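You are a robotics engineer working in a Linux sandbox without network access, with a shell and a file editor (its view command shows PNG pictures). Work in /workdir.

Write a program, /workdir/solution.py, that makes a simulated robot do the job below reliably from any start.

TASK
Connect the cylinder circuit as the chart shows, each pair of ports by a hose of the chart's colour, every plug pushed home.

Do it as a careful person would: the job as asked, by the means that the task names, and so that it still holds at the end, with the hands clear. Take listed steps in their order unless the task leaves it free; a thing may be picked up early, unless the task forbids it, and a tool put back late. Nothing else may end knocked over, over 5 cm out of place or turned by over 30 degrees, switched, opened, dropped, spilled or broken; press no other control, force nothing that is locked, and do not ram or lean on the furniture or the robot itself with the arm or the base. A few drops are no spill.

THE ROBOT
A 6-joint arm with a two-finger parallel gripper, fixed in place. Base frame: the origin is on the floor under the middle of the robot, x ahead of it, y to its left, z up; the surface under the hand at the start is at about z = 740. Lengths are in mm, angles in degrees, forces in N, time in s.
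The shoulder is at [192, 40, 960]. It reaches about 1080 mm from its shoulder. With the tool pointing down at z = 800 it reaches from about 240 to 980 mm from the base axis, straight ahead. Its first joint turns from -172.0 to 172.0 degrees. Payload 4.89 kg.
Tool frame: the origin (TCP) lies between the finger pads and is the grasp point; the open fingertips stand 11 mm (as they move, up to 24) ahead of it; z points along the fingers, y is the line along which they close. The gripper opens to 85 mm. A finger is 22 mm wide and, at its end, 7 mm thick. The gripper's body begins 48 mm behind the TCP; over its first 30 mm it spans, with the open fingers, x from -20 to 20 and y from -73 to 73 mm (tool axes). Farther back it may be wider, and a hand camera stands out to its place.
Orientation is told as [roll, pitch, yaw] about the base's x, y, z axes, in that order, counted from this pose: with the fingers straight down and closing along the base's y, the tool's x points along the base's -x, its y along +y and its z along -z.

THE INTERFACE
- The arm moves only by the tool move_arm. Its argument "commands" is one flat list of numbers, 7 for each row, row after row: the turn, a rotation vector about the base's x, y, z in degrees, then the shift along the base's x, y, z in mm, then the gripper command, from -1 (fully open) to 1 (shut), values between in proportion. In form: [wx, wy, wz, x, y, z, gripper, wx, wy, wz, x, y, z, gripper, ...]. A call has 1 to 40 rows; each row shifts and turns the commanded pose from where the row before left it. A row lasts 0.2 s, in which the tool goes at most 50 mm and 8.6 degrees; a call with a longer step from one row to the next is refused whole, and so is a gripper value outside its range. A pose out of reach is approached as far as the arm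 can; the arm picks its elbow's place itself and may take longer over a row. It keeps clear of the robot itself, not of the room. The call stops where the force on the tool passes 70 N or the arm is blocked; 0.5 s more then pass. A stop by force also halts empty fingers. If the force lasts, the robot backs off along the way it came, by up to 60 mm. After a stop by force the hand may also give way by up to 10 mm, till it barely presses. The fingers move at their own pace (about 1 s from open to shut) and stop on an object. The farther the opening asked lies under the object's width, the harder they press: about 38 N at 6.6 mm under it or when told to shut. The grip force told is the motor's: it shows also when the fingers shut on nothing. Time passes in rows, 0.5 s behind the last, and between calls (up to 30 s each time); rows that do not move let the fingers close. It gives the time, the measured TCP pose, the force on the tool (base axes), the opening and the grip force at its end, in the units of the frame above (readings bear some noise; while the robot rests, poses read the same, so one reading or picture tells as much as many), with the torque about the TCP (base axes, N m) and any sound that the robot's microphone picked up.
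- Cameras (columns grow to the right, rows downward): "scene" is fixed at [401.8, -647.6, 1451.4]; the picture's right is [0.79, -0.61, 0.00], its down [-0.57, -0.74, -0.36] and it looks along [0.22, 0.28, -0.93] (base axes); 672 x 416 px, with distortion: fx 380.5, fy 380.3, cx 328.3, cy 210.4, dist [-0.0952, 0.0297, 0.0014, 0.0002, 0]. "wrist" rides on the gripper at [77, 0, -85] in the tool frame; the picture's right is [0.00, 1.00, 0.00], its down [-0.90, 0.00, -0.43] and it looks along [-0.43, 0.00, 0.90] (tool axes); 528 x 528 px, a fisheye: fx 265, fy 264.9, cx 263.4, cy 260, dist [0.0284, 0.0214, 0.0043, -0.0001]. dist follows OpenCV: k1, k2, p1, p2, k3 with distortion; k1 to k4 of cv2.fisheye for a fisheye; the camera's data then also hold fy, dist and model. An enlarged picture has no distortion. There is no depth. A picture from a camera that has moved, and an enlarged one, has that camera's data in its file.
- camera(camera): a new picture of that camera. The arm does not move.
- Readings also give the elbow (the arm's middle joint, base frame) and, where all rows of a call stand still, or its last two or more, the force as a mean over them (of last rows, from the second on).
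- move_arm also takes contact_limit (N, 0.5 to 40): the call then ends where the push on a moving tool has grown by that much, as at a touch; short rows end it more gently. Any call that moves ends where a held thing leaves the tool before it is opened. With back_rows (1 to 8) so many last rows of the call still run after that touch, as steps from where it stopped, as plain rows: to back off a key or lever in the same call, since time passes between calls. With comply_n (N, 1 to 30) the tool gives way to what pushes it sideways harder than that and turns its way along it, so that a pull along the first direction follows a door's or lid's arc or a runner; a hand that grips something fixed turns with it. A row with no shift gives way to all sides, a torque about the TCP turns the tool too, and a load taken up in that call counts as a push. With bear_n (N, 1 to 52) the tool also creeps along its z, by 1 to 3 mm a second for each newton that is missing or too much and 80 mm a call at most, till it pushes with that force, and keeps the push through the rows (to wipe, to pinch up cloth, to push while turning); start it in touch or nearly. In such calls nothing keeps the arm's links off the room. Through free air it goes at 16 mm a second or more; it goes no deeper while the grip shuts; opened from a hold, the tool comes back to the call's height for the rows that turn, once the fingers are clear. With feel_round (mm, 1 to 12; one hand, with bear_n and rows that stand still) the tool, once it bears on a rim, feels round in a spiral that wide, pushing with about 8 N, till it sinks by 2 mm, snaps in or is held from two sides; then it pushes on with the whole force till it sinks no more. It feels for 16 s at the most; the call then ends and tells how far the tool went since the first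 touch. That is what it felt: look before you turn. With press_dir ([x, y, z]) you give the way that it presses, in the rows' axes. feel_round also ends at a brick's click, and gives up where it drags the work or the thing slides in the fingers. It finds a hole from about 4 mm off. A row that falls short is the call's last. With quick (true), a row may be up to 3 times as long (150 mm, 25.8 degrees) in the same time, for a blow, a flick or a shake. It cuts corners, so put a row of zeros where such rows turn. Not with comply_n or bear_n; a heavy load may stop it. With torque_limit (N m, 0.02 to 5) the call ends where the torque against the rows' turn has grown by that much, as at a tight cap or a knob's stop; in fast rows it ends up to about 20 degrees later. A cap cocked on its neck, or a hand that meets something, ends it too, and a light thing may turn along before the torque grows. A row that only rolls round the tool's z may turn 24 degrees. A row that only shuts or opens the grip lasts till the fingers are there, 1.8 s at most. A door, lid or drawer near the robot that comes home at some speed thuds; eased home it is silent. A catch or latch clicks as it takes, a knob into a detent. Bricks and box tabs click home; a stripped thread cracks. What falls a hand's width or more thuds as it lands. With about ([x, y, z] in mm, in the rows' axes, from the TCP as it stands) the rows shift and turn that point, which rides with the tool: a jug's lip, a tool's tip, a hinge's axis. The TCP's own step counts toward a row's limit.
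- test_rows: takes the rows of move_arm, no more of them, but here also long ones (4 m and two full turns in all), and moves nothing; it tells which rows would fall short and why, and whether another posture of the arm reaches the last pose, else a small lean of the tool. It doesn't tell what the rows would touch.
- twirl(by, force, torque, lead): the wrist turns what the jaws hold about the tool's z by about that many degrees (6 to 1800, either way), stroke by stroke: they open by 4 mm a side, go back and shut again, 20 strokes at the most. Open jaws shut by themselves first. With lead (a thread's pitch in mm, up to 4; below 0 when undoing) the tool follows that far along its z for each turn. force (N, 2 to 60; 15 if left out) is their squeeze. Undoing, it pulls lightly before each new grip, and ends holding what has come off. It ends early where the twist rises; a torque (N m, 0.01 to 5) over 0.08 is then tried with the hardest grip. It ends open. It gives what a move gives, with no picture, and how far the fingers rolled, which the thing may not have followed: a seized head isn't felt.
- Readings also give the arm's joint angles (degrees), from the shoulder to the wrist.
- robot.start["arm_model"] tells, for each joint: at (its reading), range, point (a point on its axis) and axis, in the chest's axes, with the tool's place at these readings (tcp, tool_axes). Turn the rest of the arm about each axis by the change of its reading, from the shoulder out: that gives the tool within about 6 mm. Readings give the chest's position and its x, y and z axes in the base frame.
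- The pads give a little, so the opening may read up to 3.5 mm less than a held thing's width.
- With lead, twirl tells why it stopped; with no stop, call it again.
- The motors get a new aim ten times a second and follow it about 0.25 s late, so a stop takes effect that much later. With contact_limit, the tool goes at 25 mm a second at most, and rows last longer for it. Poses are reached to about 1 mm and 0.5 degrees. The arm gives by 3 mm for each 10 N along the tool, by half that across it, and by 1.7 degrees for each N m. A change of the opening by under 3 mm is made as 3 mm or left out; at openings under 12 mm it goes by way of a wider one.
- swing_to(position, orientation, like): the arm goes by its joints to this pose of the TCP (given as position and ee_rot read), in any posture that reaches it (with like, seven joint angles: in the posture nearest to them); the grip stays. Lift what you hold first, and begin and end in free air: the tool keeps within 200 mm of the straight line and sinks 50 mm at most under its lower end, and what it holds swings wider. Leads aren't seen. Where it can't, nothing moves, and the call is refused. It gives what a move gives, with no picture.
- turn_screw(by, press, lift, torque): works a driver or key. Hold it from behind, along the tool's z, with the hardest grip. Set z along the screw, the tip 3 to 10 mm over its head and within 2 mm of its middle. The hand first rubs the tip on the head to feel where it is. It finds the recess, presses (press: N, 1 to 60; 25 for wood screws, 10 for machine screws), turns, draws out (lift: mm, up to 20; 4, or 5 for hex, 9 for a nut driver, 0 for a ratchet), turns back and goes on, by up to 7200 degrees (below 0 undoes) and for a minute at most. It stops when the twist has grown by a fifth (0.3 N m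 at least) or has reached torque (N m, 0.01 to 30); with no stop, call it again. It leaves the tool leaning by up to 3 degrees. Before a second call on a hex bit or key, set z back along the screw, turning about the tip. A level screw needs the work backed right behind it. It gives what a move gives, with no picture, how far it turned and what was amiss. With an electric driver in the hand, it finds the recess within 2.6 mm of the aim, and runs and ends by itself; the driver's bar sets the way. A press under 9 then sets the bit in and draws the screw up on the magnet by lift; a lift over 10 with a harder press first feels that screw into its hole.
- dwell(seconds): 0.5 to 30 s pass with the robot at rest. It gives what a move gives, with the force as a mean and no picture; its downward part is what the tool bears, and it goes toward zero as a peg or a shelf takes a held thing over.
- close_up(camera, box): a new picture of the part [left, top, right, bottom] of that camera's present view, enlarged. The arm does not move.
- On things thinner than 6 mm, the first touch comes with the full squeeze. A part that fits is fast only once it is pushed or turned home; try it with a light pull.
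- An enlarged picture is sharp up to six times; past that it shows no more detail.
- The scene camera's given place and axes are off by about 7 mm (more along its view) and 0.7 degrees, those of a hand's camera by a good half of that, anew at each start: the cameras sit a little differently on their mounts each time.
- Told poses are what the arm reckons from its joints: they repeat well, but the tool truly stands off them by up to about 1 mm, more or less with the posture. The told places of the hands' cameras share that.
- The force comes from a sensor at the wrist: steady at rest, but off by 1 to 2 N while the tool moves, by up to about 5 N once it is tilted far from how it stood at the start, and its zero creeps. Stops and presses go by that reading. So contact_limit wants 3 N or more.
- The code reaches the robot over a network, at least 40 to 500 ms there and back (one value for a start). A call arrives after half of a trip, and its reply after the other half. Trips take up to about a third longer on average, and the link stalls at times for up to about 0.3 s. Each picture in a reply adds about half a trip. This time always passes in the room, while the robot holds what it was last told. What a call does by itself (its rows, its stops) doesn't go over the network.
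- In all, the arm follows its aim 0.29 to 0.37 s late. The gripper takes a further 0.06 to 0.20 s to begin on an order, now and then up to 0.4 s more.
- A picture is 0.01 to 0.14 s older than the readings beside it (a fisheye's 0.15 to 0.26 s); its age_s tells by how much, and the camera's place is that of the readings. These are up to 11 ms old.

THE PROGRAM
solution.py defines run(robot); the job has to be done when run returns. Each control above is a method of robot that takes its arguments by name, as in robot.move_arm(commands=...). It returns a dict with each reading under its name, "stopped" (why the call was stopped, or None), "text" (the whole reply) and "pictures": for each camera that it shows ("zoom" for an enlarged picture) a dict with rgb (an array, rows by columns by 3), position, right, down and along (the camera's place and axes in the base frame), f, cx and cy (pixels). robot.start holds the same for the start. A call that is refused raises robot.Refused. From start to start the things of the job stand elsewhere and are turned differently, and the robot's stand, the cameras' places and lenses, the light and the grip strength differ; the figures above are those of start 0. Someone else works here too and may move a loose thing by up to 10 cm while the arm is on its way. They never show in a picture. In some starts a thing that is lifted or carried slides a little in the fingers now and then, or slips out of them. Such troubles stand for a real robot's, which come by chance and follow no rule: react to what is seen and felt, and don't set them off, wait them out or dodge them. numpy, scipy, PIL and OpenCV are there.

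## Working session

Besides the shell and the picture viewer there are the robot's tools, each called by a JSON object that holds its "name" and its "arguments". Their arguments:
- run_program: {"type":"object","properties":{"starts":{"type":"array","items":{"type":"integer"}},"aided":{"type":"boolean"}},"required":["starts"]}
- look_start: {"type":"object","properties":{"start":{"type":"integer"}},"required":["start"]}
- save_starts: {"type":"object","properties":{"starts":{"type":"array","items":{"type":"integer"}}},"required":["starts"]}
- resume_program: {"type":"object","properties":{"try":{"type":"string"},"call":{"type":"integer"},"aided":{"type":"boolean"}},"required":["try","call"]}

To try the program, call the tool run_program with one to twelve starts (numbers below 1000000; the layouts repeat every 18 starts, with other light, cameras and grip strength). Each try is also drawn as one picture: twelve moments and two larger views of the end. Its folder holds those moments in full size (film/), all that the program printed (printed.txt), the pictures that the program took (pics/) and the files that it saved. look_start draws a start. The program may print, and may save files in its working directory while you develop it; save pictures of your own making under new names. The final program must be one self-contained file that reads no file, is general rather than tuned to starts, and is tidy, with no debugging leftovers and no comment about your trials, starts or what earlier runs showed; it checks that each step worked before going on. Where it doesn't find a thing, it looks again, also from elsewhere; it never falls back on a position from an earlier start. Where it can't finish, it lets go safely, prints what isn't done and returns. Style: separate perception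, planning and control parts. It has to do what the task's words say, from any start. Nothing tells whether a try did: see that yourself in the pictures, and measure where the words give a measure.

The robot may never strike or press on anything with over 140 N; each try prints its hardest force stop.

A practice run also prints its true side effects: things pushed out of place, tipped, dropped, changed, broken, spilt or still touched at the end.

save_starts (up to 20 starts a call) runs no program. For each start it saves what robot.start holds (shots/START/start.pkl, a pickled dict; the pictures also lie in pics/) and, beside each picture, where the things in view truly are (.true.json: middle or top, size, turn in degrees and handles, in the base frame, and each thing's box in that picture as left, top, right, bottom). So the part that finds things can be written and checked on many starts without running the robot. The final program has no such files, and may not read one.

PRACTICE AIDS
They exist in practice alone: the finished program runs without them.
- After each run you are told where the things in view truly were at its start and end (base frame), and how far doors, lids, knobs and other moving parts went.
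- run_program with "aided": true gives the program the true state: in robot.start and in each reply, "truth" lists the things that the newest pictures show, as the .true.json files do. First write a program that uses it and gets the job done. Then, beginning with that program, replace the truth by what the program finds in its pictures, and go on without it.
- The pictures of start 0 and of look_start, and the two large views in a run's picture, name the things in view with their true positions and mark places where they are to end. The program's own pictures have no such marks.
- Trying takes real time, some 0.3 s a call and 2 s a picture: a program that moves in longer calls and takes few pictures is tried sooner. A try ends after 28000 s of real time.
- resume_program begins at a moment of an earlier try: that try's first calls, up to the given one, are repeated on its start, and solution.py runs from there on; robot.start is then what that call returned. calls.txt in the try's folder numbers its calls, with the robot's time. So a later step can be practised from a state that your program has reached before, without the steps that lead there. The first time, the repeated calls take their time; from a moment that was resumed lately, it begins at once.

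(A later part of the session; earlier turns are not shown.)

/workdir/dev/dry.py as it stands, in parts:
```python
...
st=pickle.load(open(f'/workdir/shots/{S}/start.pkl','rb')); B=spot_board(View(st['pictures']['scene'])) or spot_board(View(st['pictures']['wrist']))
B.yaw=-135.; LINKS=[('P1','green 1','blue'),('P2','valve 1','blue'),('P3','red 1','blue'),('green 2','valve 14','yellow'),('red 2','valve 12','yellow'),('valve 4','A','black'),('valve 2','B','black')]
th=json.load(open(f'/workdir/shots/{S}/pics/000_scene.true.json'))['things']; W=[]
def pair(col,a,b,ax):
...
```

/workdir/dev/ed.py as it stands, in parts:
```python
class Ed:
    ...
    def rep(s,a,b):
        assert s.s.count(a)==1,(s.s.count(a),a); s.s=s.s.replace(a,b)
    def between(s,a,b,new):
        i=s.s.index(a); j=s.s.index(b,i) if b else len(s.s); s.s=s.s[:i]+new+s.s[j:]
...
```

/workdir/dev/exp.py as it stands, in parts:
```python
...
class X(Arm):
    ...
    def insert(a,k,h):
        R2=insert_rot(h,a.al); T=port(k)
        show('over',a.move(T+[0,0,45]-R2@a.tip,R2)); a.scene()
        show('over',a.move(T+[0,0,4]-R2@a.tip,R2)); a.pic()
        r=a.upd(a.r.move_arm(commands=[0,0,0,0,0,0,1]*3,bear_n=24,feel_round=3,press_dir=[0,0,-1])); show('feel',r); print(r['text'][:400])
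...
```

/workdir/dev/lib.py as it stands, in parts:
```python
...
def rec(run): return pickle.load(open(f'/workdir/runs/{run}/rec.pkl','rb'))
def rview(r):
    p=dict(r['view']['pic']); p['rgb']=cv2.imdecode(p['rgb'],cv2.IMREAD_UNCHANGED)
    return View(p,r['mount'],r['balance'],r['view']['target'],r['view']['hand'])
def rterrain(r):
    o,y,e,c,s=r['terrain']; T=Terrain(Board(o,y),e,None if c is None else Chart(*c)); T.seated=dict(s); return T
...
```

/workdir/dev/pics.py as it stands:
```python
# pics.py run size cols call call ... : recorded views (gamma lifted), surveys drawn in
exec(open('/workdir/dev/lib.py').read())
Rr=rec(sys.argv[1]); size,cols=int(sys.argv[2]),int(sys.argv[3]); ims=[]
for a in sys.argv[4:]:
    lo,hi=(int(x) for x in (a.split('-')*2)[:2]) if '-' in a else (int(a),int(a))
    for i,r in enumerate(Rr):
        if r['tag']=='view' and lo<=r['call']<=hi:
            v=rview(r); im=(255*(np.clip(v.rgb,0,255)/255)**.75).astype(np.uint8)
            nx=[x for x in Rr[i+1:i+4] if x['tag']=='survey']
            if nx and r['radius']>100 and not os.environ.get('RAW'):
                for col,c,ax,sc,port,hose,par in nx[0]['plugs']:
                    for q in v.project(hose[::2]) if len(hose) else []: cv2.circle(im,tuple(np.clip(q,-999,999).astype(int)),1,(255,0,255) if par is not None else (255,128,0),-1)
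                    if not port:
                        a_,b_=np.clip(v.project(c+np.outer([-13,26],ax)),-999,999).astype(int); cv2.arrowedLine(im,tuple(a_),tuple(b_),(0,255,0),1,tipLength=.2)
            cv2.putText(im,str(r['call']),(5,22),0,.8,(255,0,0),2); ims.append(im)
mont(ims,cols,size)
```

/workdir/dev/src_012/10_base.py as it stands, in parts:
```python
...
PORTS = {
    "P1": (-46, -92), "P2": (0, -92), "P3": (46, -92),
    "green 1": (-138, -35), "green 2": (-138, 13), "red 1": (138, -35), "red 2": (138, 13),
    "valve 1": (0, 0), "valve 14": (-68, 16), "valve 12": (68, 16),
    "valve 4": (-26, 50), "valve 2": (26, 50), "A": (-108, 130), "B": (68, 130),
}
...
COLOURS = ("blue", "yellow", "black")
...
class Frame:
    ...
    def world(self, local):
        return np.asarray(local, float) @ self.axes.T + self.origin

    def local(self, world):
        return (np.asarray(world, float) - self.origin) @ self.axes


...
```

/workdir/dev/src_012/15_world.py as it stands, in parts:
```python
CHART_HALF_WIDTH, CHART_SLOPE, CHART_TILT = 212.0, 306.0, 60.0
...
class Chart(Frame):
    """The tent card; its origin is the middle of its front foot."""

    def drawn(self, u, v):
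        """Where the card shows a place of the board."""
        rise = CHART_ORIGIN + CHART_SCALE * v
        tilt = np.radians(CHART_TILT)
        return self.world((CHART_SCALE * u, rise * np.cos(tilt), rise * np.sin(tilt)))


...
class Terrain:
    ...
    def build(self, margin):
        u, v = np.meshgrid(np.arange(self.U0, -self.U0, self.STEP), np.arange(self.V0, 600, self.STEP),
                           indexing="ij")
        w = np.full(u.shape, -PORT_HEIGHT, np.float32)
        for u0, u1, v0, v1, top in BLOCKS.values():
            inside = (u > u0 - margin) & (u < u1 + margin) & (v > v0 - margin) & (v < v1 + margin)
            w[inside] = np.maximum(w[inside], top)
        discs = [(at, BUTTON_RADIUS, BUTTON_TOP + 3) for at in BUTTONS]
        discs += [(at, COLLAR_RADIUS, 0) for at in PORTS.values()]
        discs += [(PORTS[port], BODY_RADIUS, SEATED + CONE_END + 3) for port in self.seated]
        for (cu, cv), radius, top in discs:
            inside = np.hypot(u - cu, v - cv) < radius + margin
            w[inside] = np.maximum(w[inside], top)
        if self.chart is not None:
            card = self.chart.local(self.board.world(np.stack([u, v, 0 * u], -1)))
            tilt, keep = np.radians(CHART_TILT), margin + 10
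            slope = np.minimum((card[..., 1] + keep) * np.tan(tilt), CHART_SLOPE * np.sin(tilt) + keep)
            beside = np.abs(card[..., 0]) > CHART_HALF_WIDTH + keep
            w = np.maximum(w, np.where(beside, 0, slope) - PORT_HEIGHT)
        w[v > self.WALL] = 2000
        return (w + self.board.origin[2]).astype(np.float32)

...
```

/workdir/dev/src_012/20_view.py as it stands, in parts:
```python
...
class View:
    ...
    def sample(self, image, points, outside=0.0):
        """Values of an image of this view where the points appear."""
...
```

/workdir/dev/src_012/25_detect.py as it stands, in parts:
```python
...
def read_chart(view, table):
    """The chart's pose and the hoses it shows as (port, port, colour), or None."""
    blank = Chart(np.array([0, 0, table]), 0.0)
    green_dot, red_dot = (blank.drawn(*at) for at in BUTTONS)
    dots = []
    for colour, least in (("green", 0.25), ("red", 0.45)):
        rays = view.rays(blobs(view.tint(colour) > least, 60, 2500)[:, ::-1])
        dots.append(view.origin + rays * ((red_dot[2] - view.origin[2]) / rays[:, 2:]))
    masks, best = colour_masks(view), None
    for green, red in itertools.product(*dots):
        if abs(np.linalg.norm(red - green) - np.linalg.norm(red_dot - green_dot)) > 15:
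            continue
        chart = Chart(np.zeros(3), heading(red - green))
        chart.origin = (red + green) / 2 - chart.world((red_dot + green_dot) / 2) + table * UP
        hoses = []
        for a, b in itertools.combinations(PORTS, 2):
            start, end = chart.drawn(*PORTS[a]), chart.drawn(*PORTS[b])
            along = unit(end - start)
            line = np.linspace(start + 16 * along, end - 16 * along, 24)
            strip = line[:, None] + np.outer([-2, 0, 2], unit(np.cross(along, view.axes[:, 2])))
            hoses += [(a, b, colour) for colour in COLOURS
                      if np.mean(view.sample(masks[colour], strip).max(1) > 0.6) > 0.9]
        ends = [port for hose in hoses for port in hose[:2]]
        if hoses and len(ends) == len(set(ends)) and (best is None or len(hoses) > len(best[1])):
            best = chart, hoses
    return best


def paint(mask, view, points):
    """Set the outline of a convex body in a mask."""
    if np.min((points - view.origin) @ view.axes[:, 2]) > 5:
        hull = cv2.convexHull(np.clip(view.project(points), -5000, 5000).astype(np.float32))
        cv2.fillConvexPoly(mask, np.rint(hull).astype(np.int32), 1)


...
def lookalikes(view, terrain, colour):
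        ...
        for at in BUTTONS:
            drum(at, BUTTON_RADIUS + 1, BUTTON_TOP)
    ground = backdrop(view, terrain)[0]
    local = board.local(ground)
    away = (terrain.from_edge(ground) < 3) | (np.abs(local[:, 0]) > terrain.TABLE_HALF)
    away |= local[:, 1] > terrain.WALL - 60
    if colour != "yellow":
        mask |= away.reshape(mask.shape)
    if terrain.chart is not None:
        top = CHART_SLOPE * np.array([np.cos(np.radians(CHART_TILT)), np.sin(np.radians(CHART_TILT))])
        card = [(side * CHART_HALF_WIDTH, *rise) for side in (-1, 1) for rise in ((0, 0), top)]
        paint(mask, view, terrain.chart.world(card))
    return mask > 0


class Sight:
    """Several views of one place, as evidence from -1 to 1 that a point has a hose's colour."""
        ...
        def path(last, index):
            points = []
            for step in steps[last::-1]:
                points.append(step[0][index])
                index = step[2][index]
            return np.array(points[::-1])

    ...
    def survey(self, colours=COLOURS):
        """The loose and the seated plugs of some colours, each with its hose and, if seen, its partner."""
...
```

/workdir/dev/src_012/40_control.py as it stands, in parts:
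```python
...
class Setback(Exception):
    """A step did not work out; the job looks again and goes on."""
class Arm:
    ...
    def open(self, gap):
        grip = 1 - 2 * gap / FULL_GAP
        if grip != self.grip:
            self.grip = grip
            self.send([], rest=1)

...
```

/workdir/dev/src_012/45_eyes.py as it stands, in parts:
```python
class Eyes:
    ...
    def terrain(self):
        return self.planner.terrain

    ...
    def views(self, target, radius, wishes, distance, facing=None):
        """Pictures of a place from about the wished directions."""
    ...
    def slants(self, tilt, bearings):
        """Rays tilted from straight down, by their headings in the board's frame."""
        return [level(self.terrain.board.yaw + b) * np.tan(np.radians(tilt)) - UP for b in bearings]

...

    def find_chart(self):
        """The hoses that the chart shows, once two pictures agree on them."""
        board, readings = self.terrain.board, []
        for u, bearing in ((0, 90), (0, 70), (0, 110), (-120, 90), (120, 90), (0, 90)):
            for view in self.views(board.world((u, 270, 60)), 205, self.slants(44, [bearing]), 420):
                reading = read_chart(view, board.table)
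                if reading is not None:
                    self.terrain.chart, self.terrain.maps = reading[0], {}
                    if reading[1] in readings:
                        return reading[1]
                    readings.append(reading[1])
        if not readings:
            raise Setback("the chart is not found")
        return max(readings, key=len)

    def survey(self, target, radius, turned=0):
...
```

View /workdir/dev/o1.png

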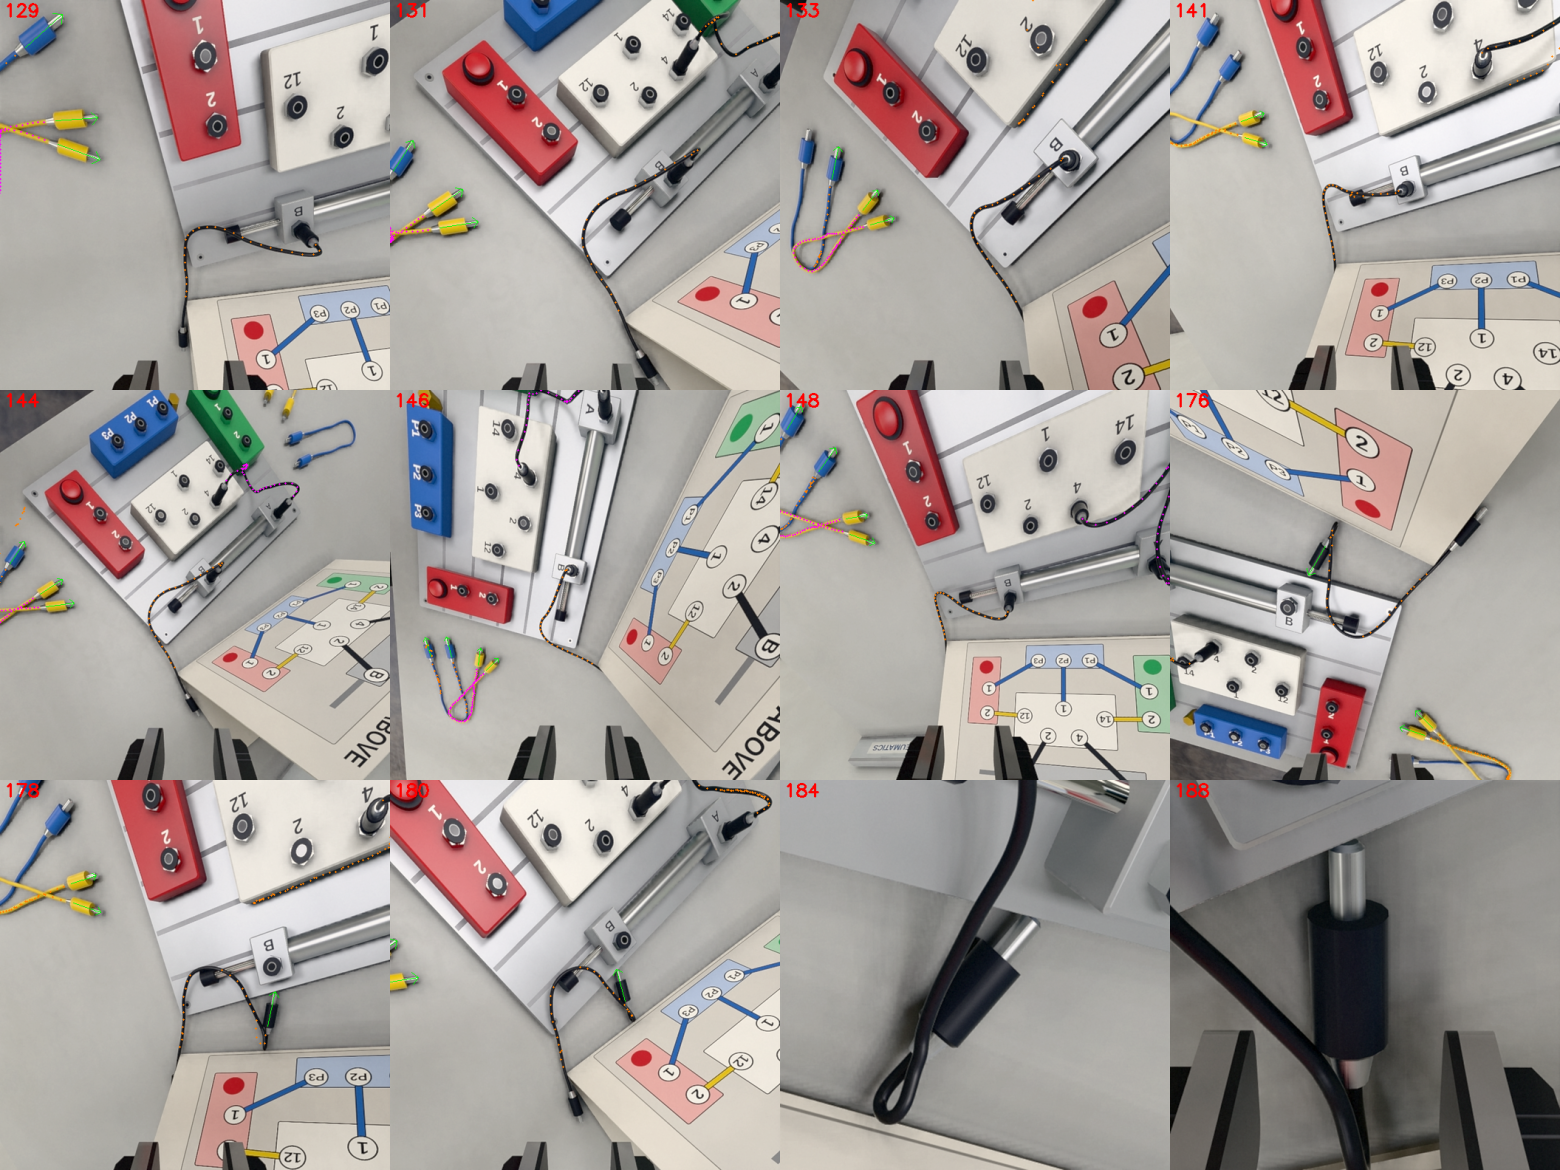

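View /workdir/dev/o.png

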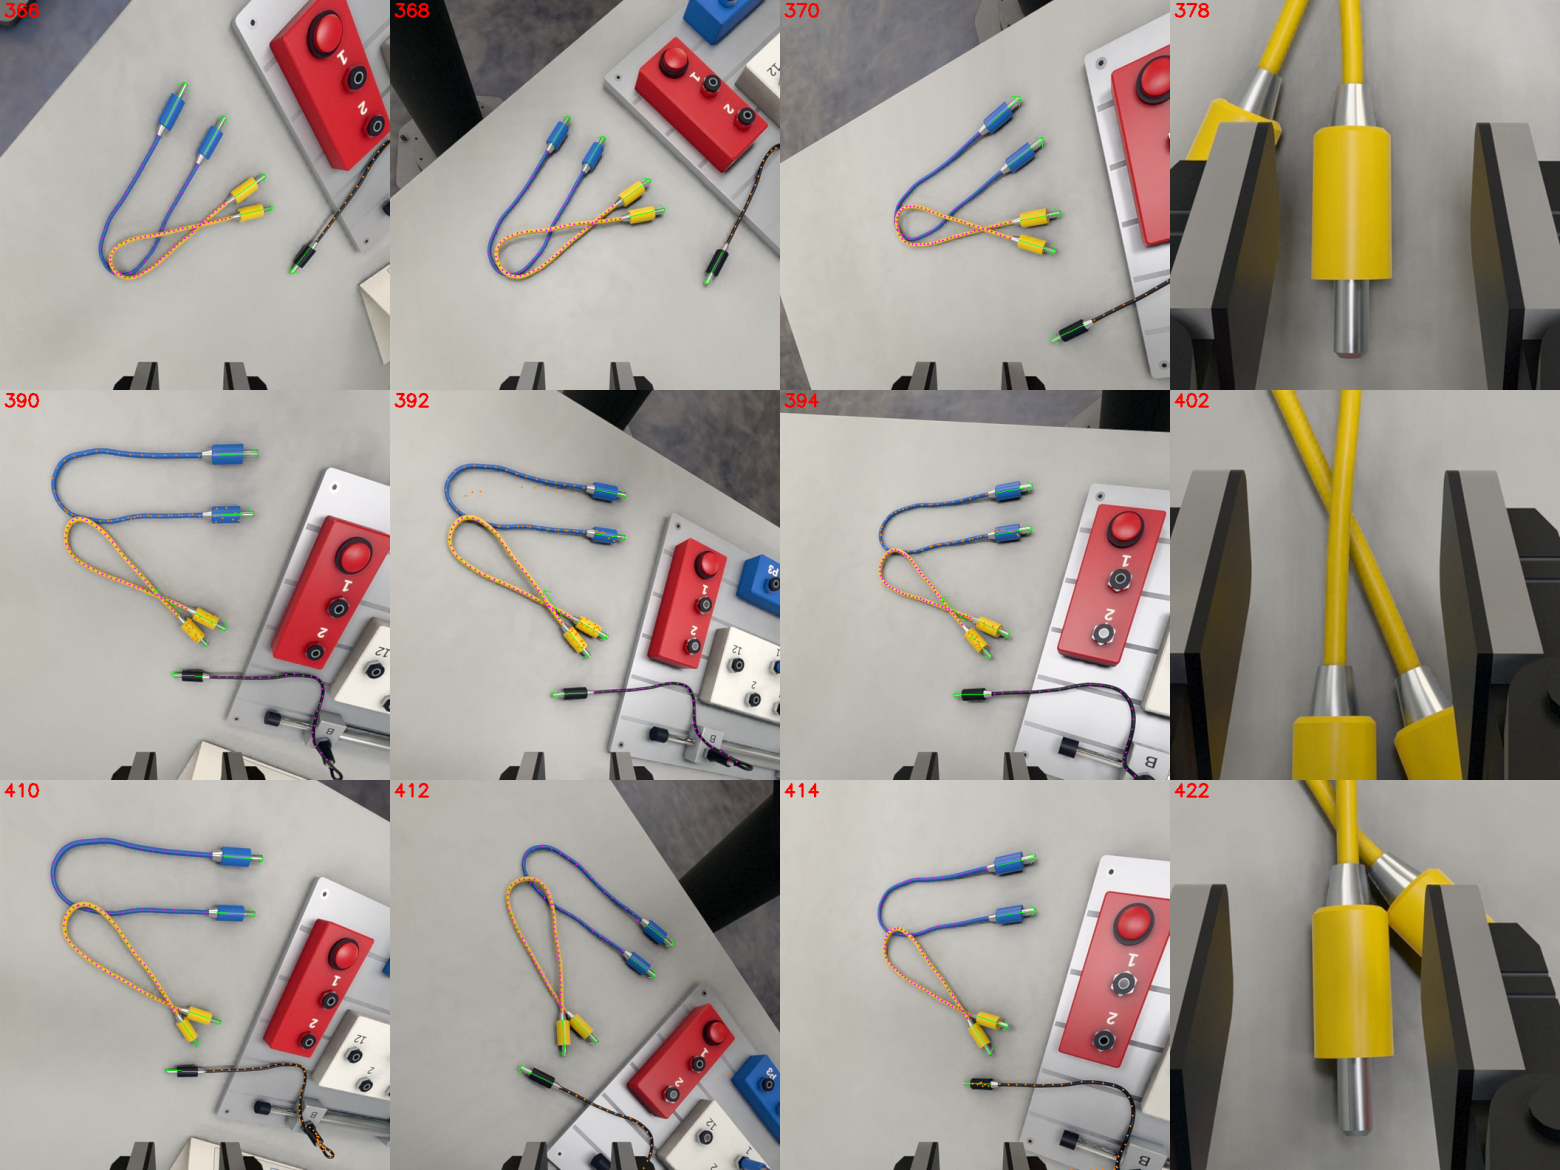

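```bash
cd /workdir && f() { dev/lg "$@" | grep -vE "^ ?[0-9]+ [0-9]+ \[" ; }; echo 12; f 012_start12 95 145 150; echo 8; f 012_start8 255 305 150;  f 012_start8 440 520 150; python3 dev/pics.py 012_start4 390 4 233-237 261 277-281 283-287 344-348
```

```text
12
 99 242 review: unseen [] LOST []
 99 242 HEIGHT valve 4 3 2.00 s0.44 TRUE-est [-0.4 0.3 -0.1] yaw -174.0 tilt 1
 106 260 HEIGHT valve 4 3 0.00 s0.55 close TRUE-est [-0.4 0.3 -0.1] yaw -174.0 tilt 1
 106 260 loops 4-A n62 top56
 106 260 ===== ('valve 2', 'B', 'black')
 112 277 survey [376.2 97. -44.7] bla[312.7 111.4 -42.5] h-172 e-1 s0.71 L0.85|bla[317.7 68.1 -42.9] h-171 e0 s0.63 L0.85
 116 287 fit 2 bla[318. 66.8 -41.2] h-173 e0 s0.61 L0.85 
 119 295 fit 3 bla[318.3 67. -41.6] h-173 e0 s0.62 L0.85 
 119 295 take lean 40 back 0 gap 27 cost 1.2 rpy [ -0.1 50. -128.8] q [-77.7 75.6 27. 65.8 53.4 38.6]
 123 304 held 14.1 31.8 [0.5 0. 0.3]
 124 304 hold lean 40.4 dtip [-0.5 0.5 0. ] s0.53
 124 304 LAY B spot [292.2 111.2 -38.2] phi -4 side -164 rows 69 top 382
 125 314 HEARD thud, thud
 128 325 hold lean 40.8 dtip [ 0. 0.1 -0.2] s0.56
 129 325 push B h -164 from [ 1. -0.] ring-model [0.4 0.6] 
 144 361 survey [180.1 120.6 -19.1] bla[282.1 120.2 -41.6] h8 e2 s0.62 L0.77>B
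8
 255 668 hold lean 40.7 dtip [ 0. 0.3 -0.2] s0.58
 256 668 push green 2 h -45 from [-0. -1.] ring-model [-0.7 -0.4] TRUE-est [0.4 0.6 0.4] yaw -179.0 tilt 0
 269 699 survey [-246.8 -15.4 -19.1] yel[-294.8 10.1 -40.2] h-149 e2 s0.71 L0.93>green 2|yel[-145. 20.8 47.1] h-19 e-35 s0.44
 273 710 fit 2 yel[-294.2 10.8 -41.3] h-149 e0 s0.82 L0.93>green 2 TRUE-est [-0.1 0.2 0.1] yaw 165.0 tilt 90
 277 726 fit 3 yel[-294.2 11.6 -46. ] h-153 e-3 s0.80 L0.93>green 2 TRUE-est [1.3 0.7 4.9] yaw 161.0 tilt 90
 277 726 take lean 40 back 0 gap 27 cost 3.4 rpy [ -0.1 50.2 -104.6] q [-45.3 53.3 75.8 97.5 48.7 47.1]
 279 731 STOP move_arm 4 stopped in row 6: the force on the tool changed by as much as was asked; the commanded pos [0.6, 0.9, 2.2]
 279 731 SETBACK something is in the fingers' way
 288 755 survey [-226.8 5.5 -19.6] yel[-254.7 23.1 -40.8] h-156 e0 s0.72 L0.92>green 2
 292 768 fit 2 yel[-253.8 23.6 -41.2] h-156 e-1 s0.77 L0.92>green 2 TRUE-est [0. 0.3 0.1] yaw 159.0 tilt 90
 296 784 fit 3 yel[-253.8 23.7 -41.3] h-156 e0 s0.81 L0.92>green 2 TRUE-est [0. 0.2 0.1] yaw 159.0 tilt 90
 296 784 take lean 50 back 0 gap 27 cost 3.6 rpy [ -0.1 38.9 -111.6] q [-46.9 47.7 83.5 112.1 55.4 58.6]
 300 793 held 14.1 38.1 [-0.6 0. 0.1]
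 301 793 hold lean 45.6 dtip [ 4.7 -0.6 1.1] s0.61
 303 808 hold lean 46.1 dtip [-0. 0.3 0. ] s0.66
 304 808 push valve 14 h -75 from [-0. 0.] ring-model [-0.3 0. ] TRUE-est [0.5 0.9 0.1] yaw 168.0 tilt 2
 440 1186 hold lean 41.0 dtip [-0. 0.3 0.2] s0.62
 441 1186 push P1 h -95 from [ 1. -1.] ring-model [-0.1 0.7] TRUE-est [-0.3 0.7 -0.1] yaw 74.0 tilt 1
 454 1218 review: unseen [] LOST []
 454 1218 loops 4-A n63 top151| 2-B n63 top61|P2- 1 n63 top55| 2-14 n59 top72| 2-12 n58 top62|P1- 1 n61 top54
 454 1218 ===== ('P3', 'red 1', 'blue')
 460 1232 survey [ 312.9 -116.4 -43. ] blu[ 252.2 -118.4 -40.6] h-168 e-1 s0.75 L0.90|blu[ 250.1 -137.2 -40.6] h178 e4 s0.75 L0.90
 464 1253 fit 1 blu[ 251.2 -136.4 -39.9] h178 e-1 s0.72 L0.90 TRUE-est [-0.2 -0.1 -1.2] yaw -31.0 tilt 90
 464 1253 SETBACK the plug cannot be gripped
 471 1266 survey [ 319.5 -125.5 -43. ] blu[ 252.5 -118.3 -41.1] h-168 e-1 s0.77 L0.88|blu[ 250.4 -137.2 -40.7] h178 e11 s0.75 L0.88
 475 1284 fit 1 blu[ 251.1 -136.5 -40.9] h178 e-1 s0.74 L0.88 TRUE-est [-0.1 -0. -0.2] yaw -31.0 tilt 90
 475 1284 SETBACK the plug cannot be gripped
 482 1306 survey [ 319.9 -125.2 -41.8] blu[ 250.5 -137.1 -40.7] h178 e3 s0.75 L0.89|blu[ 252.3 -118.3 -40.4] h-168 e1 s0.74 L0.89
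 487 1326 fit 1 blu[ 252.9 -117.5 -40.2] h-168 e0 s0.75 L0.89 TRUE-est [-0.4 -0.1 -1. ] yaw 145.0 tilt 90
 491 1340 fit 2 blu[ 253. -117.4 -40.4] h-169 e0 s0.80 L0.89 TRUE-est [-0.5 -0.2 -0.9] yaw 145.0 tilt 90
 491 1340 take lean 35 back 0 gap 27 cost 14.5 rpy [ -12.4 55.8 -117.6] q [-89.9 57.1 65.2 66.2 79.3 15.4]
 493 1344 STOP move_arm 4 stopped in row 6: the force on the tool changed by as much as was asked; the commanded pos [0.6, 1.1, 1.7]
 493 1344 SETBACK something is in the fingers' way
 502 1362 survey [ 319.8 -125.5 -43.4] blu[ 252.3 -118.6 -41.1] h-169 e-3 s0.77 L0.88|blu[ 250.1 -137.6 -41.8] h178 e2 s0.76 L0.88
 506 1382 fit 1 blu[ 253. -117.4 -40.1] h-169 e0 s0.76 L0.88 TRUE-est [-0.5 -0.2 -1.1] yaw 145.0 tilt 90
 510 1396 fit 2 blu[ 253. -117.6 -40.5] h-169 e0 s0.80 L0.88 TRUE-est [-0.5 0. -0.7] yaw 145.0 tilt 90
 510 1396 take lean 50 back 0 gap 27 cost 11.3 rpy [ -9.2 39.6 -129.6] q [-91.8 45.1 84.2 91.2 74.9 29.3]
 514 1405 held 14.1 38.7 [0.3 0. 0.7]
 515 1405 hold lean 50.1 dtip [0.1 0.5 0.4] s0.60
 515 1405 LAY red 1 spot [362.3 -16.8 -38.2] phi 4 side -135 rows 67 top 383
 520 1430 hold lean 50.4 dtip [ 0. -0.1 -0.2] s0.62
```

View /workdir/dev/o.png

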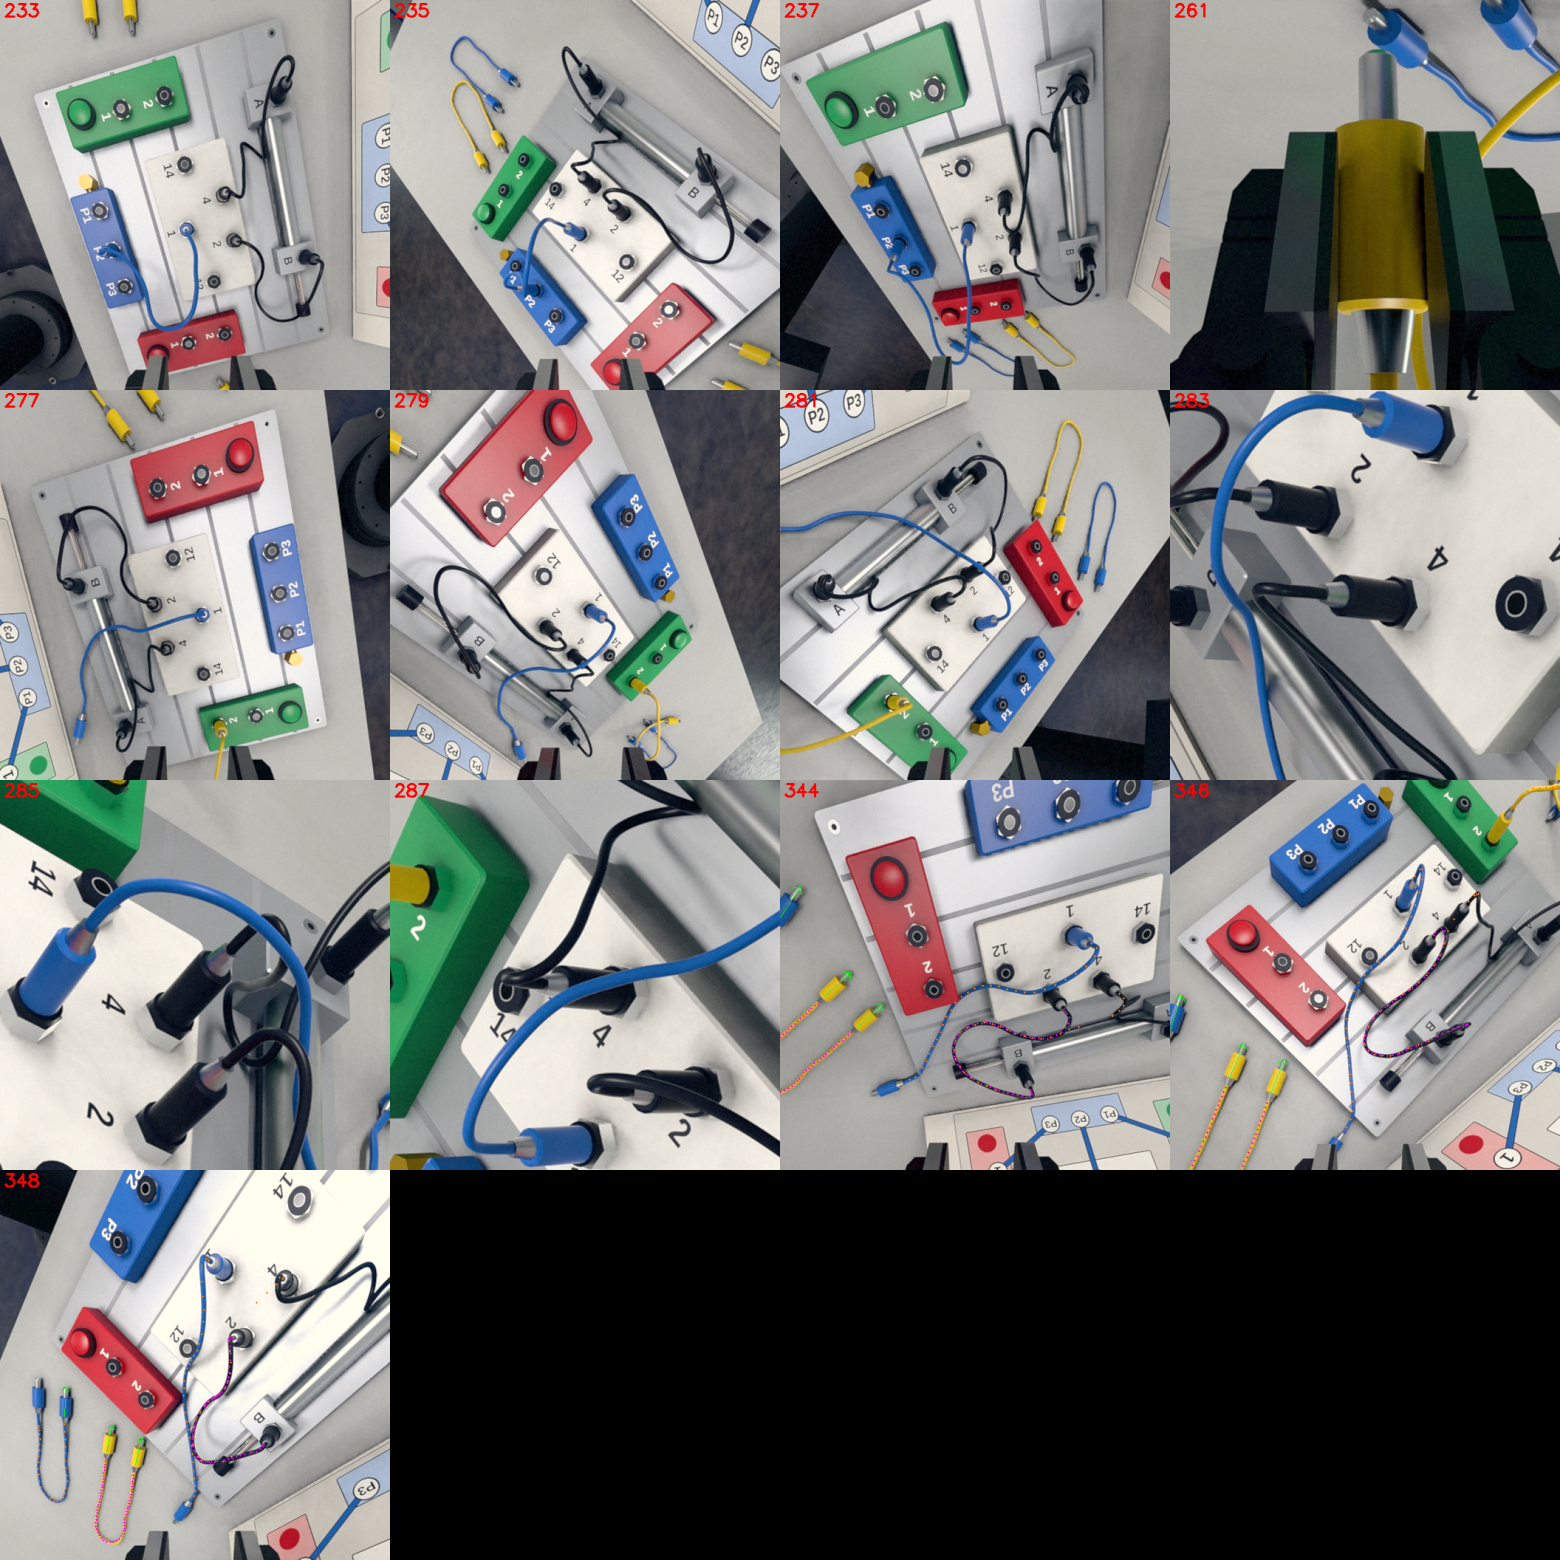

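```bash
cd /workdir && cat dev/lib.py dev/ed.py; sed -n 1,60p src/20_view.py; cat src/27_hand.py
```

```text
import glob,pickle,sys,time,os
for f in sorted(glob.glob('/workdir/src/*.py')): exec(compile(open(f).read(),f,'exec'))
def survey(s):
    d=pickle.load(open(f'/workdir/runs/007_start{s}/log.pkl','rb')); b=Board(*d['board']); return d['log'],b,d['mount']
def mont(ims,cols,size,out='/workdir/dev/o.png'):
    ims=[np.clip(i,0,255).astype(np.uint8) for i in ims]; ims=[np.dstack([i]*3) if i.ndim==2 else i for i in ims]
    ims=[cv2.resize(i,None,fx=size/i.shape[1],fy=size/i.shape[1],interpolation=cv2.INTER_AREA) for i in ims]
    h=max(i.shape[0] for i in ims); ims=[cv2.copyMakeBorder(i,0,h-i.shape[0],0,size-i.shape[1],0) for i in ims]
    while len(ims)%cols: ims.append(ims[0]*0)
    cv2.imwrite(out,np.vstack([np.hstack(ims[j:j+cols]) for j in range(0,len(ims),cols)])[:,:,::-1])
STARTS=[0,1,2,4,7,8,12,17]
def draw(view,plugs):
    im=np.clip(view.rgb,0,255).astype(np.uint8).copy()
    for p in plugs:
        if p.hose is not None and len(p.hose):
            for q in view.project(p.hose): cv2.circle(im,tuple(np.clip(q,-999,999).astype(int)),1,(255,0,255) if p.partner else (255,128,0),-1)
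        a,b=np.clip(view.project(p.at(np.array([-13.,25]))),-999,999).astype(int); cv2.arrowedLine(im,tuple(a),tuple(b),(0,255,0),1,tipLength=.2)
        cv2.putText(im,'%.2f'%p.score,tuple(b+[3,-5]),0,.4,(255,0,0))
    return im
np.set_printoptions(precision=2, suppress=True, linewidth=200)
def rec(run): return pickle.load(open(f'/workdir/runs/{run}/rec.pkl','rb'))
def rview(r):
    p=dict(r['view']['pic']); p['rgb']=cv2.imdecode(p['rgb'],cv2.IMREAD_UNCHANGED)
    return View(p,r['mount'],r['balance'],r['view']['target'],r['view']['hand'])
def rterrain(r):
    o,y,e,c,s=r['terrain']; T=Terrain(Board(o,y),e,None if c is None else Chart(*c)); T.seated=dict(s); return T
def outline(im,v,c,a,col=(255,0,0)):
    e1=unit(np.cross(a,c-v.origin)); e2=np.cross(a,e1); t=np.radians(np.arange(0,360,15.))[:,None]
    for s,r in ((-13,7),(13,7),(25,3)):
        for q in v.project(c+s*a+r*(np.cos(t)*e1+np.sin(t)*e2)): cv2.circle(im,tuple(np.clip(q,-999,999).astype(int)),1,col,-1)
    for sg in (-1,1):
        for q in v.project(c+np.arange(-13,14,4.)[:,None]*a+sg*7*e1): cv2.circle(im,tuple(np.clip(q,-999,999).astype(int)),1,col,-1)
    return im
def u8(v): return np.clip(v.rgb,0,255).astype(np.uint8).copy()
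class Ed:
    def __init__(s,p): s.p='/workdir/'+p; s.s=open(s.p).read()
    def rep(s,a,b):
        assert s.s.count(a)==1,(s.s.count(a),a); s.s=s.s.replace(a,b)
    def between(s,a,b,new):
        i=s.s.index(a); j=s.s.index(b,i) if b else len(s.s); s.s=s.s[:i]+new+s.s[j:]
    def __enter__(s): return s
    def __exit__(s,t,*a):
        if t is None: open(s.p,'w').write(s.s)

# =============================================================================
# Perception
# =============================================================================

TRACE_STEP = 5.0
CAMERA_KEYS = ("position", "right", "down", "along")


def moved(picture, pos, rot):
    """A picture with its camera turned by `rot` and then shifted by `pos`."""
    camera = {key: rot @ picture[key] for key in CAMERA_KEYS}
    return {**picture, **camera, "position": camera["position"] + pos}


class View:
    """A picture with its camera. `mount` corrects the told camera: a shift and a rotation vector."""

    def __init__(self, picture, mount=None, balance=None, target=None, hand=None):
        self.picture = picture
        self.target = target          # the point it was aimed at
        self.hand = hand              # tool position, tool axes and finger gap when it was taken
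        self.rgb = np.asarray(picture["rgb"], np.float32)
        if balance is not None:
            self.rgb = self.rgb * balance.astype(np.float32)
        self.height, self.width = self.rgb.shape[:2]
        self.focal = np.array([picture["f"], picture.get("fy", picture["f"])], float)
        self.centre = np.array([picture["cx"], picture["cy"]], float)
        self.cache = {}
        self.remount(np.zeros(6) if mount is None else mount)

    def remount(self, mount):
        told = np.array([self.picture[k] for k in ("right", "down", "along")], float).T
        self.origin = np.asarray(self.picture["position"], float) + told @ mount[:3]
        self.axes = told @ Rotation.from_rotvec(mount[3:], degrees=True).as_matrix()

    def project(self, points):
        c = (np.asarray(points, float) - self.origin) @ self.axes
        model, k = self.picture.get("model"), self.picture.get("dist")
        if model == "fisheye":
            r = np.maximum(np.hypot(c[..., 0], c[..., 1]), 1e-9)
            t = np.minimum(np.arctan2(r, c[..., 2]), 1.6)
            xy = c[..., :2] * (t * np.polyval([*k[3::-1], 1], t * t) / r)[..., None]
        else:
            xy = c[..., :2] / np.maximum(c[..., 2:], 1e-3)
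            if model == "radial":
                r2 = np.minimum(np.sum(xy * xy, -1, keepdims=True), 3.0)
                xy = xy * (1 + r2 * (k[0] + r2 * (k[1] + r2 * k[4])))
        return xy * self.focal + self.centre

    def rays(self, pixels):
        """Directions through pixels of an undistorted picture."""
        xy = (np.asarray(pixels, float) - self.centre) / self.focal
        return unit(np.concatenate([xy, np.ones_like(xy[..., :1])], -1) @ self.axes.T)

    def shows(self, point):
        x, y = self.project(point)
        return 0 < x < self.width and 0 < y < self.height

    def scale(self, point):


def plug_edges():
    """A plug's edges as seen from its side (along, towards the camera, across), and their normals."""
    rims = [(26, 2.0, 50, 6), (25, 3.0, 50, 4), (13, 7.0, 60, 10), (-12, 7.0, 45, 2), (-13, 4.5, 60, 10),
            (-21, 2.5, 50, 8)]
    points = []
    for along, radius, spread, count in rims:
        angles = np.radians(np.linspace(-spread, spread, count))
        points += [(along, radius * np.cos(a), radius * np.sin(a), 1, 0, 0) for a in angles]
    for (first, last), radii, count in (((14.5, 24.5), (3, 3), 6), ((-11, 12), (7, 7), 6), ((-14, -20), (4.3, 3.2), 3)):
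        for along, radius in np.linspace((first, radii[0]), (last, radii[1]), count):
            points += [(along, radius ** 2 / 125, side * radius, 0, 0, 1) for side in (-1, 1)]
    return np.array(points).reshape(-1, 2, 3)


PLUG_EDGES = plug_edges()
SEATED_EDGES = PLUG_EDGES[PLUG_EDGES[:, 0, 0] <= BODY_HALF]


def edge_score(view, centres, axes, blur, edges=PLUG_EDGES):
    """From 0 to 1, how sharp a view is across the edges of plugs at trial places."""
    if ("smooth", blur) not in view.cache:
        view.cache["smooth", blur] = cv2.GaussianBlur(np.sqrt(view.rgb + 6), (0, 0), blur * view.scale(view.target))
    across = unit(np.cross(axes, view.origin - centres))
    frames = np.stack([axes, np.cross(across, axes), across], 1)
    inner, outer = (view.sample(view.cache["smooth", blur], centres[:, None] + (edges[:, 0] + shift) @ frames)
                    for shift in (-blur * edges[:, 1], blur * edges[:, 1]))
    step = np.linalg.norm(inner - outer, axis=2)
    return np.mean(step / (step + 1.4), 1)


def sharpen(plug, views):
    """Move a roughly fitted plug on to its edges, which shadows do not blur as they do its outline."""
    rng, shape = np.random.default_rng(0), (600, 3)
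    centres, axes = plug.centre, plug.axis
    for spread, blur in ((1.4, 0.7), (1.0, 0.5), (0.7, 0.5), (0.5, 0.35), (0.35, 0.35), (0.25, 0.25), (0.18, 0.25)):
        centres = np.resize(centres, shape) + rng.normal(size=shape) * spread
        axes = unit(np.resize(axes, shape) + rng.normal(size=shape) * spread * 0.057)
        elite = np.argsort(-sum(edge_score(view, centres, axes, blur) for view in views))[:20]
        centres, axes = centres[elite], axes[elite]
    plug.centre, plug.axis = centres[:10].mean(0), unit(axes[:10].mean(0))


def fit_height(plug, views):
    """How far over its place at home a port's plug stands, and a score."""
    heights = np.arange(-2, 12, 0.25)
    centres, axes = plug.centre + np.outer(heights, UP), np.tile(-UP, (len(heights), 1))
    scores = np.mean([edge_score(view, centres, axes, 0.5, SEATED_EDGES) for view in views], 0)
    return heights[scores.argmax()], scores.max()


def fit_held(view, centre, lean):
    """The tip (tool frame) and lean of a held plug from its edges, near an expected hold; and a score."""
    pos, rot, _ = view.hand
    axis = np.array([np.sin(np.radians(lean)), 0, np.cos(np.radians(lean))])
    moves = np.array([axis, np.cross((0, 1, 0), axis), (0, 1, 0)])

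    def placed(trials):
        tilt, skew = np.radians(lean + trials[:, 3]), np.radians(trials[:, 4])
        return centre + trials[:, :3] @ moves, unit(np.stack([np.sin(tilt), skew, np.cos(tilt)], 1))

    def score(trials, blur):
        centres, axes = placed(trials)
        return edge_score(view, centres @ rot.T + pos, axes @ rot.T, blur)

    def best_of(trials, blur, count):
        prior = 0.004 * np.log1p((trials / (3.0, 1.5, 0.6, 3.0, 2.0)) ** 2).sum(1)
        return trials[np.argsort(prior - score(trials, blur))[:count]]

    rng = np.random.default_rng(0)
    trials = lattice(np.arange(-10, 10.1, 0.3), np.arange(-6, 6.1, 1.5), [0], np.arange(-25, 26, 5), [0])
    trials = best_of(trials, 0.3, 100)[:, None] + lattice([0], [0], np.arange(-1, 1.1, 0.25), [0], np.arange(-5, 6))
    trials = best_of(trials.reshape(-1, 5), 0.2, 40)
    sight = moves @ ((view.origin - pos) @ rot - centre)
    for spread in (1.0, 0.8, 0.6, 0.5, 0.4, 0.3, 0.2, 0.2):
        steps = rng.normal(size=(1200, 5)) * spread * (0.2, 1.0, 0.15, 2.5, 0.7)
        steps[:, 0] += steps[:, 1] * sight[0] / sight[1]
        trials = best_of(np.repeat(trials, 30, axis=0) + steps, 0.2 if spread > 0.6 else 0.12, 40)
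    best = trials[:10].mean(0, keepdims=True)
    centres, axes = placed(best)
    return centres[0] + TIP_END * axes[0], lean + best[0, 3], float(score(best, 0.12)[0])
```

```bash
cd /workdir && sed -n 75,125p src/10_base.py && python3 - <<'E'
import sys; sys.path.insert(0,'dev')
from ed import Ed
with Ed('src/15_world.py') as e:
    e.rep('''    """The tent card; its origin is the middle of its front foot."""
''','''    """The tent card; its origin is the middle of its front foot."""
    links = ()                        # the hoses that it shows: port, port, colour
''')
    e.rep("tilt, keep = np.radians(CHART_TILT), margin + 10","tilt, keep = np.radians(CHART_TILT), margin + 10 if margin else 0")
with Ed('src/25_detect.py') as e:
    e.between("    if terrain.chart is not None:\n        top = CHART_SLOPE","    return mask > 0",'''    chart = terrain.chart
    for a, b, drawn in chart.links if chart else ():
        if drawn == colour:
            paint(mask, view, np.array([chart.drawn(*at) for port in (a, b) for at in PORTS[port] + 7 * circle[:, :2]]))
''')
    e.rep('''"""The chart's pose and the hoses it shows as (port, port, colour), or None."""''','''"""The chart with the hoses that it shows, or None."""''')
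    e.rep("        hoses = []\n        for a, b in itertools.combinations(PORTS, 2):","        chart.links = []\n        for a, b in itertools.combinations(PORTS, 2):")
    e.rep('''            hoses += [(a, b, colour) for colour in COLOURS
                      if np.mean(view.sample(masks[colour], strip).max(1) > 0.6) > 0.9]
        ends = [port for hose in hoses for port in hose[:2]]
        if hoses and len(ends) == len(set(ends)) and (best is None or len(hoses) > len(best[1])):
            best = chart, hoses
''','''            chart.links += [(a, b, colour) for colour in COLOURS
                            if np.mean(view.sample(masks[colour], strip).max(1) > 0.6) > 0.9]
        ends = [port for link in chart.links for port in link[:2]]
        if len(ends) == len(set(ends)) and len(chart.links) > len(best.links if best else ()):
            best = chart
''')
with Ed('src/45_eyes.py') as e:
    e.between("    def find_chart(self):","    def survey(",'''    def find_chart(self):
        """Locate the chart and read it, till two pictures agree on its hoses."""
        board, charts = self.terrain.board, []
        for u, bearing in ((0, 90), (0, 70), (0, 110), (-120, 90), (120, 90), (0, 90)):
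            for view in self.views(board.world((u, 270, 60)), 205, self.slants(44, [bearing]), 420):
                charts += filter(None, [read_chart(view, board.table)])
            if charts:
                self.terrain.chart, self.terrain.maps = max(charts[::-1], key=lambda chart: len(chart.links)), {}
                if sum(chart.links == self.terrain.chart.links for chart in charts) > 1:
                    break
        if not charts:
            raise Setback("the chart is not found")
        return self.terrain.chart.links

''')
E
cat > dev/t_sur.py <<'E'
# t_sur.py RUN... : redo recorded surveys, print those whose outcome differs
exec(open('/workdir/dev/lib.py').read())
def desc(T,ps): return sorted('%s%s%s'%(c[:3],port or tuple(int(round(x/10)) for x in T.board.local(p)[:2]),'+' if par else '?') for c,p,port,par in ps)
for run in sys.argv[1:]:
    R=rec(run); n=0
    for i,r in enumerate(R):
        if r['tag']!='survey': continue
        vs=[]
        for x in R[i-1::-1]:
            if x['tag']!='view' or x['radius'] is None or x['radius']<160 or (vs and not np.allclose(x['view']['target'],vs[0]['view']['target'])): break
            vs.append(x)
        if len(vs)<2: continue
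        T=rterrain(vs[0]); t=time.time()
        new=Sight([rview(x) for x in vs[::-1]],T).survey(); n+=1
        a=[(p[0],p[1],p[4],p[6] is not None) for p in r['plugs']]; b=[(p.colour,p.centre,p.port,p.partner is not None) for p in new]
        same=lambda x,y: x[0]==y[0] and np.linalg.norm(x[1]-y[1])<8 and x[3]==y[3]
        da=[x for x in a if not any(same(x,y) for y in b)]; db=[y for y in b if not any(same(x,y) for x in a)]
        if da or db: print(run[4:],r['call'],'OLD',*desc(T,da),'NEW',*desc(T,db),flush=True)
    print(run,n,'surveys')
E
python3 - <<'E'
import sys; sys.path.insert(0,'/workdir/dev')
from ed import Ed
with Ed('dev/lib.py') as e:
    e.rep("T.seated=dict(s); return T","T.seated=dict(s)\n    if T.chart: T.chart.links=LINKS\n    return T")
    e.rep("STARTS=","LINKS=[('P1','green 1','blue'),('P2','valve 1','blue'),('P3','red 1','blue'),('green 2','valve 14','yellow'),('red 2','valve 12','yellow'),('valve 4','A','black'),('valve 2','B','black')]\nSTARTS=")
E
export OMP_NUM_THREADS=1; (timeout 560 python3 dev/t_sur.py 012_start14 012_start4 012_start0 > /tmp/a.txt 2>&1 &) ; timeout 560 python3 dev/t_sur.py 012_start17 012_start8 012_start12 > /tmp/b.txt 2>&1; sleep 20; cat /tmp/a.txt /tmp/b.txt | cut -c1-220
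```

```text
    a = np.radians(angle)
    return np.stack([np.cos(a), np.sin(a), np.zeros_like(a)], -1)


def turn(axis, angle):
    return Rotation.from_rotvec(unit(axis) * angle, degrees=True).as_matrix()


def tool_rotation(angles):
    """Tool axes (columns) for [roll, pitch, yaw]; takes a stack of them as well."""
    return Rotation.from_euler("xyz", angles, degrees=True).as_matrix() @ TOOL_DOWN


def tool_angles(rot):
    return Rotation.from_matrix(rot @ TOOL_DOWN).as_euler("xyz", degrees=True)


def lattice(*axes):
    """All combinations of the given coordinates, one per row."""
    return np.stack(np.meshgrid(*axes, indexing="ij"), -1).reshape(-1, len(axes)).astype(float)


def ramp(x, low, high):
    return np.clip((x - low) / (high - low), 0.0, 1.0).astype(np.float32)


@dataclass
class Frame:
    """A level frame: an origin and the heading of its first axis."""
    origin: np.ndarray
    yaw: float

    @property
    def axes(self):
        return turn(UP, self.yaw)

    def world(self, local):
        return np.asarray(local, float) @ self.axes.T + self.origin

    def local(self, world):
        return (np.asarray(world, float) - self.origin) @ self.axes


class Board(Frame):
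    @property
    def table(self):
        return self.origin[2] - PORT_HEIGHT

    def port(self, name):
        return self.world((*PORTS[name], 0))

start14 162 OLD bla(24, 13)? blaB? NEW bla(24, 13)+ blaB+
start14 170 OLD bla(24, 13)? blaB? NEW bla(24, 13)+ blaB+
start14 177 OLD bla(24, 13)? blaB? NEW bla(24, 13)+ blaB+
start14 206 OLD bla(21, 13)? blaB? NEW bla(21, 13)+ blaB+
start14 214 OLD bla(21, 13)? blaB? NEW bla(21, 13)+ blaB+
start14 324 OLD bla(21, 13)? blaB? NEW bla(21, 13)+ blaB+
start14 700 OLD bla(21, 13)? blaB? NEW bla(21, 13)+ blaB+
012_start17 24 surveys
012_start8 20 surveys
012_start12 16 surveys
```

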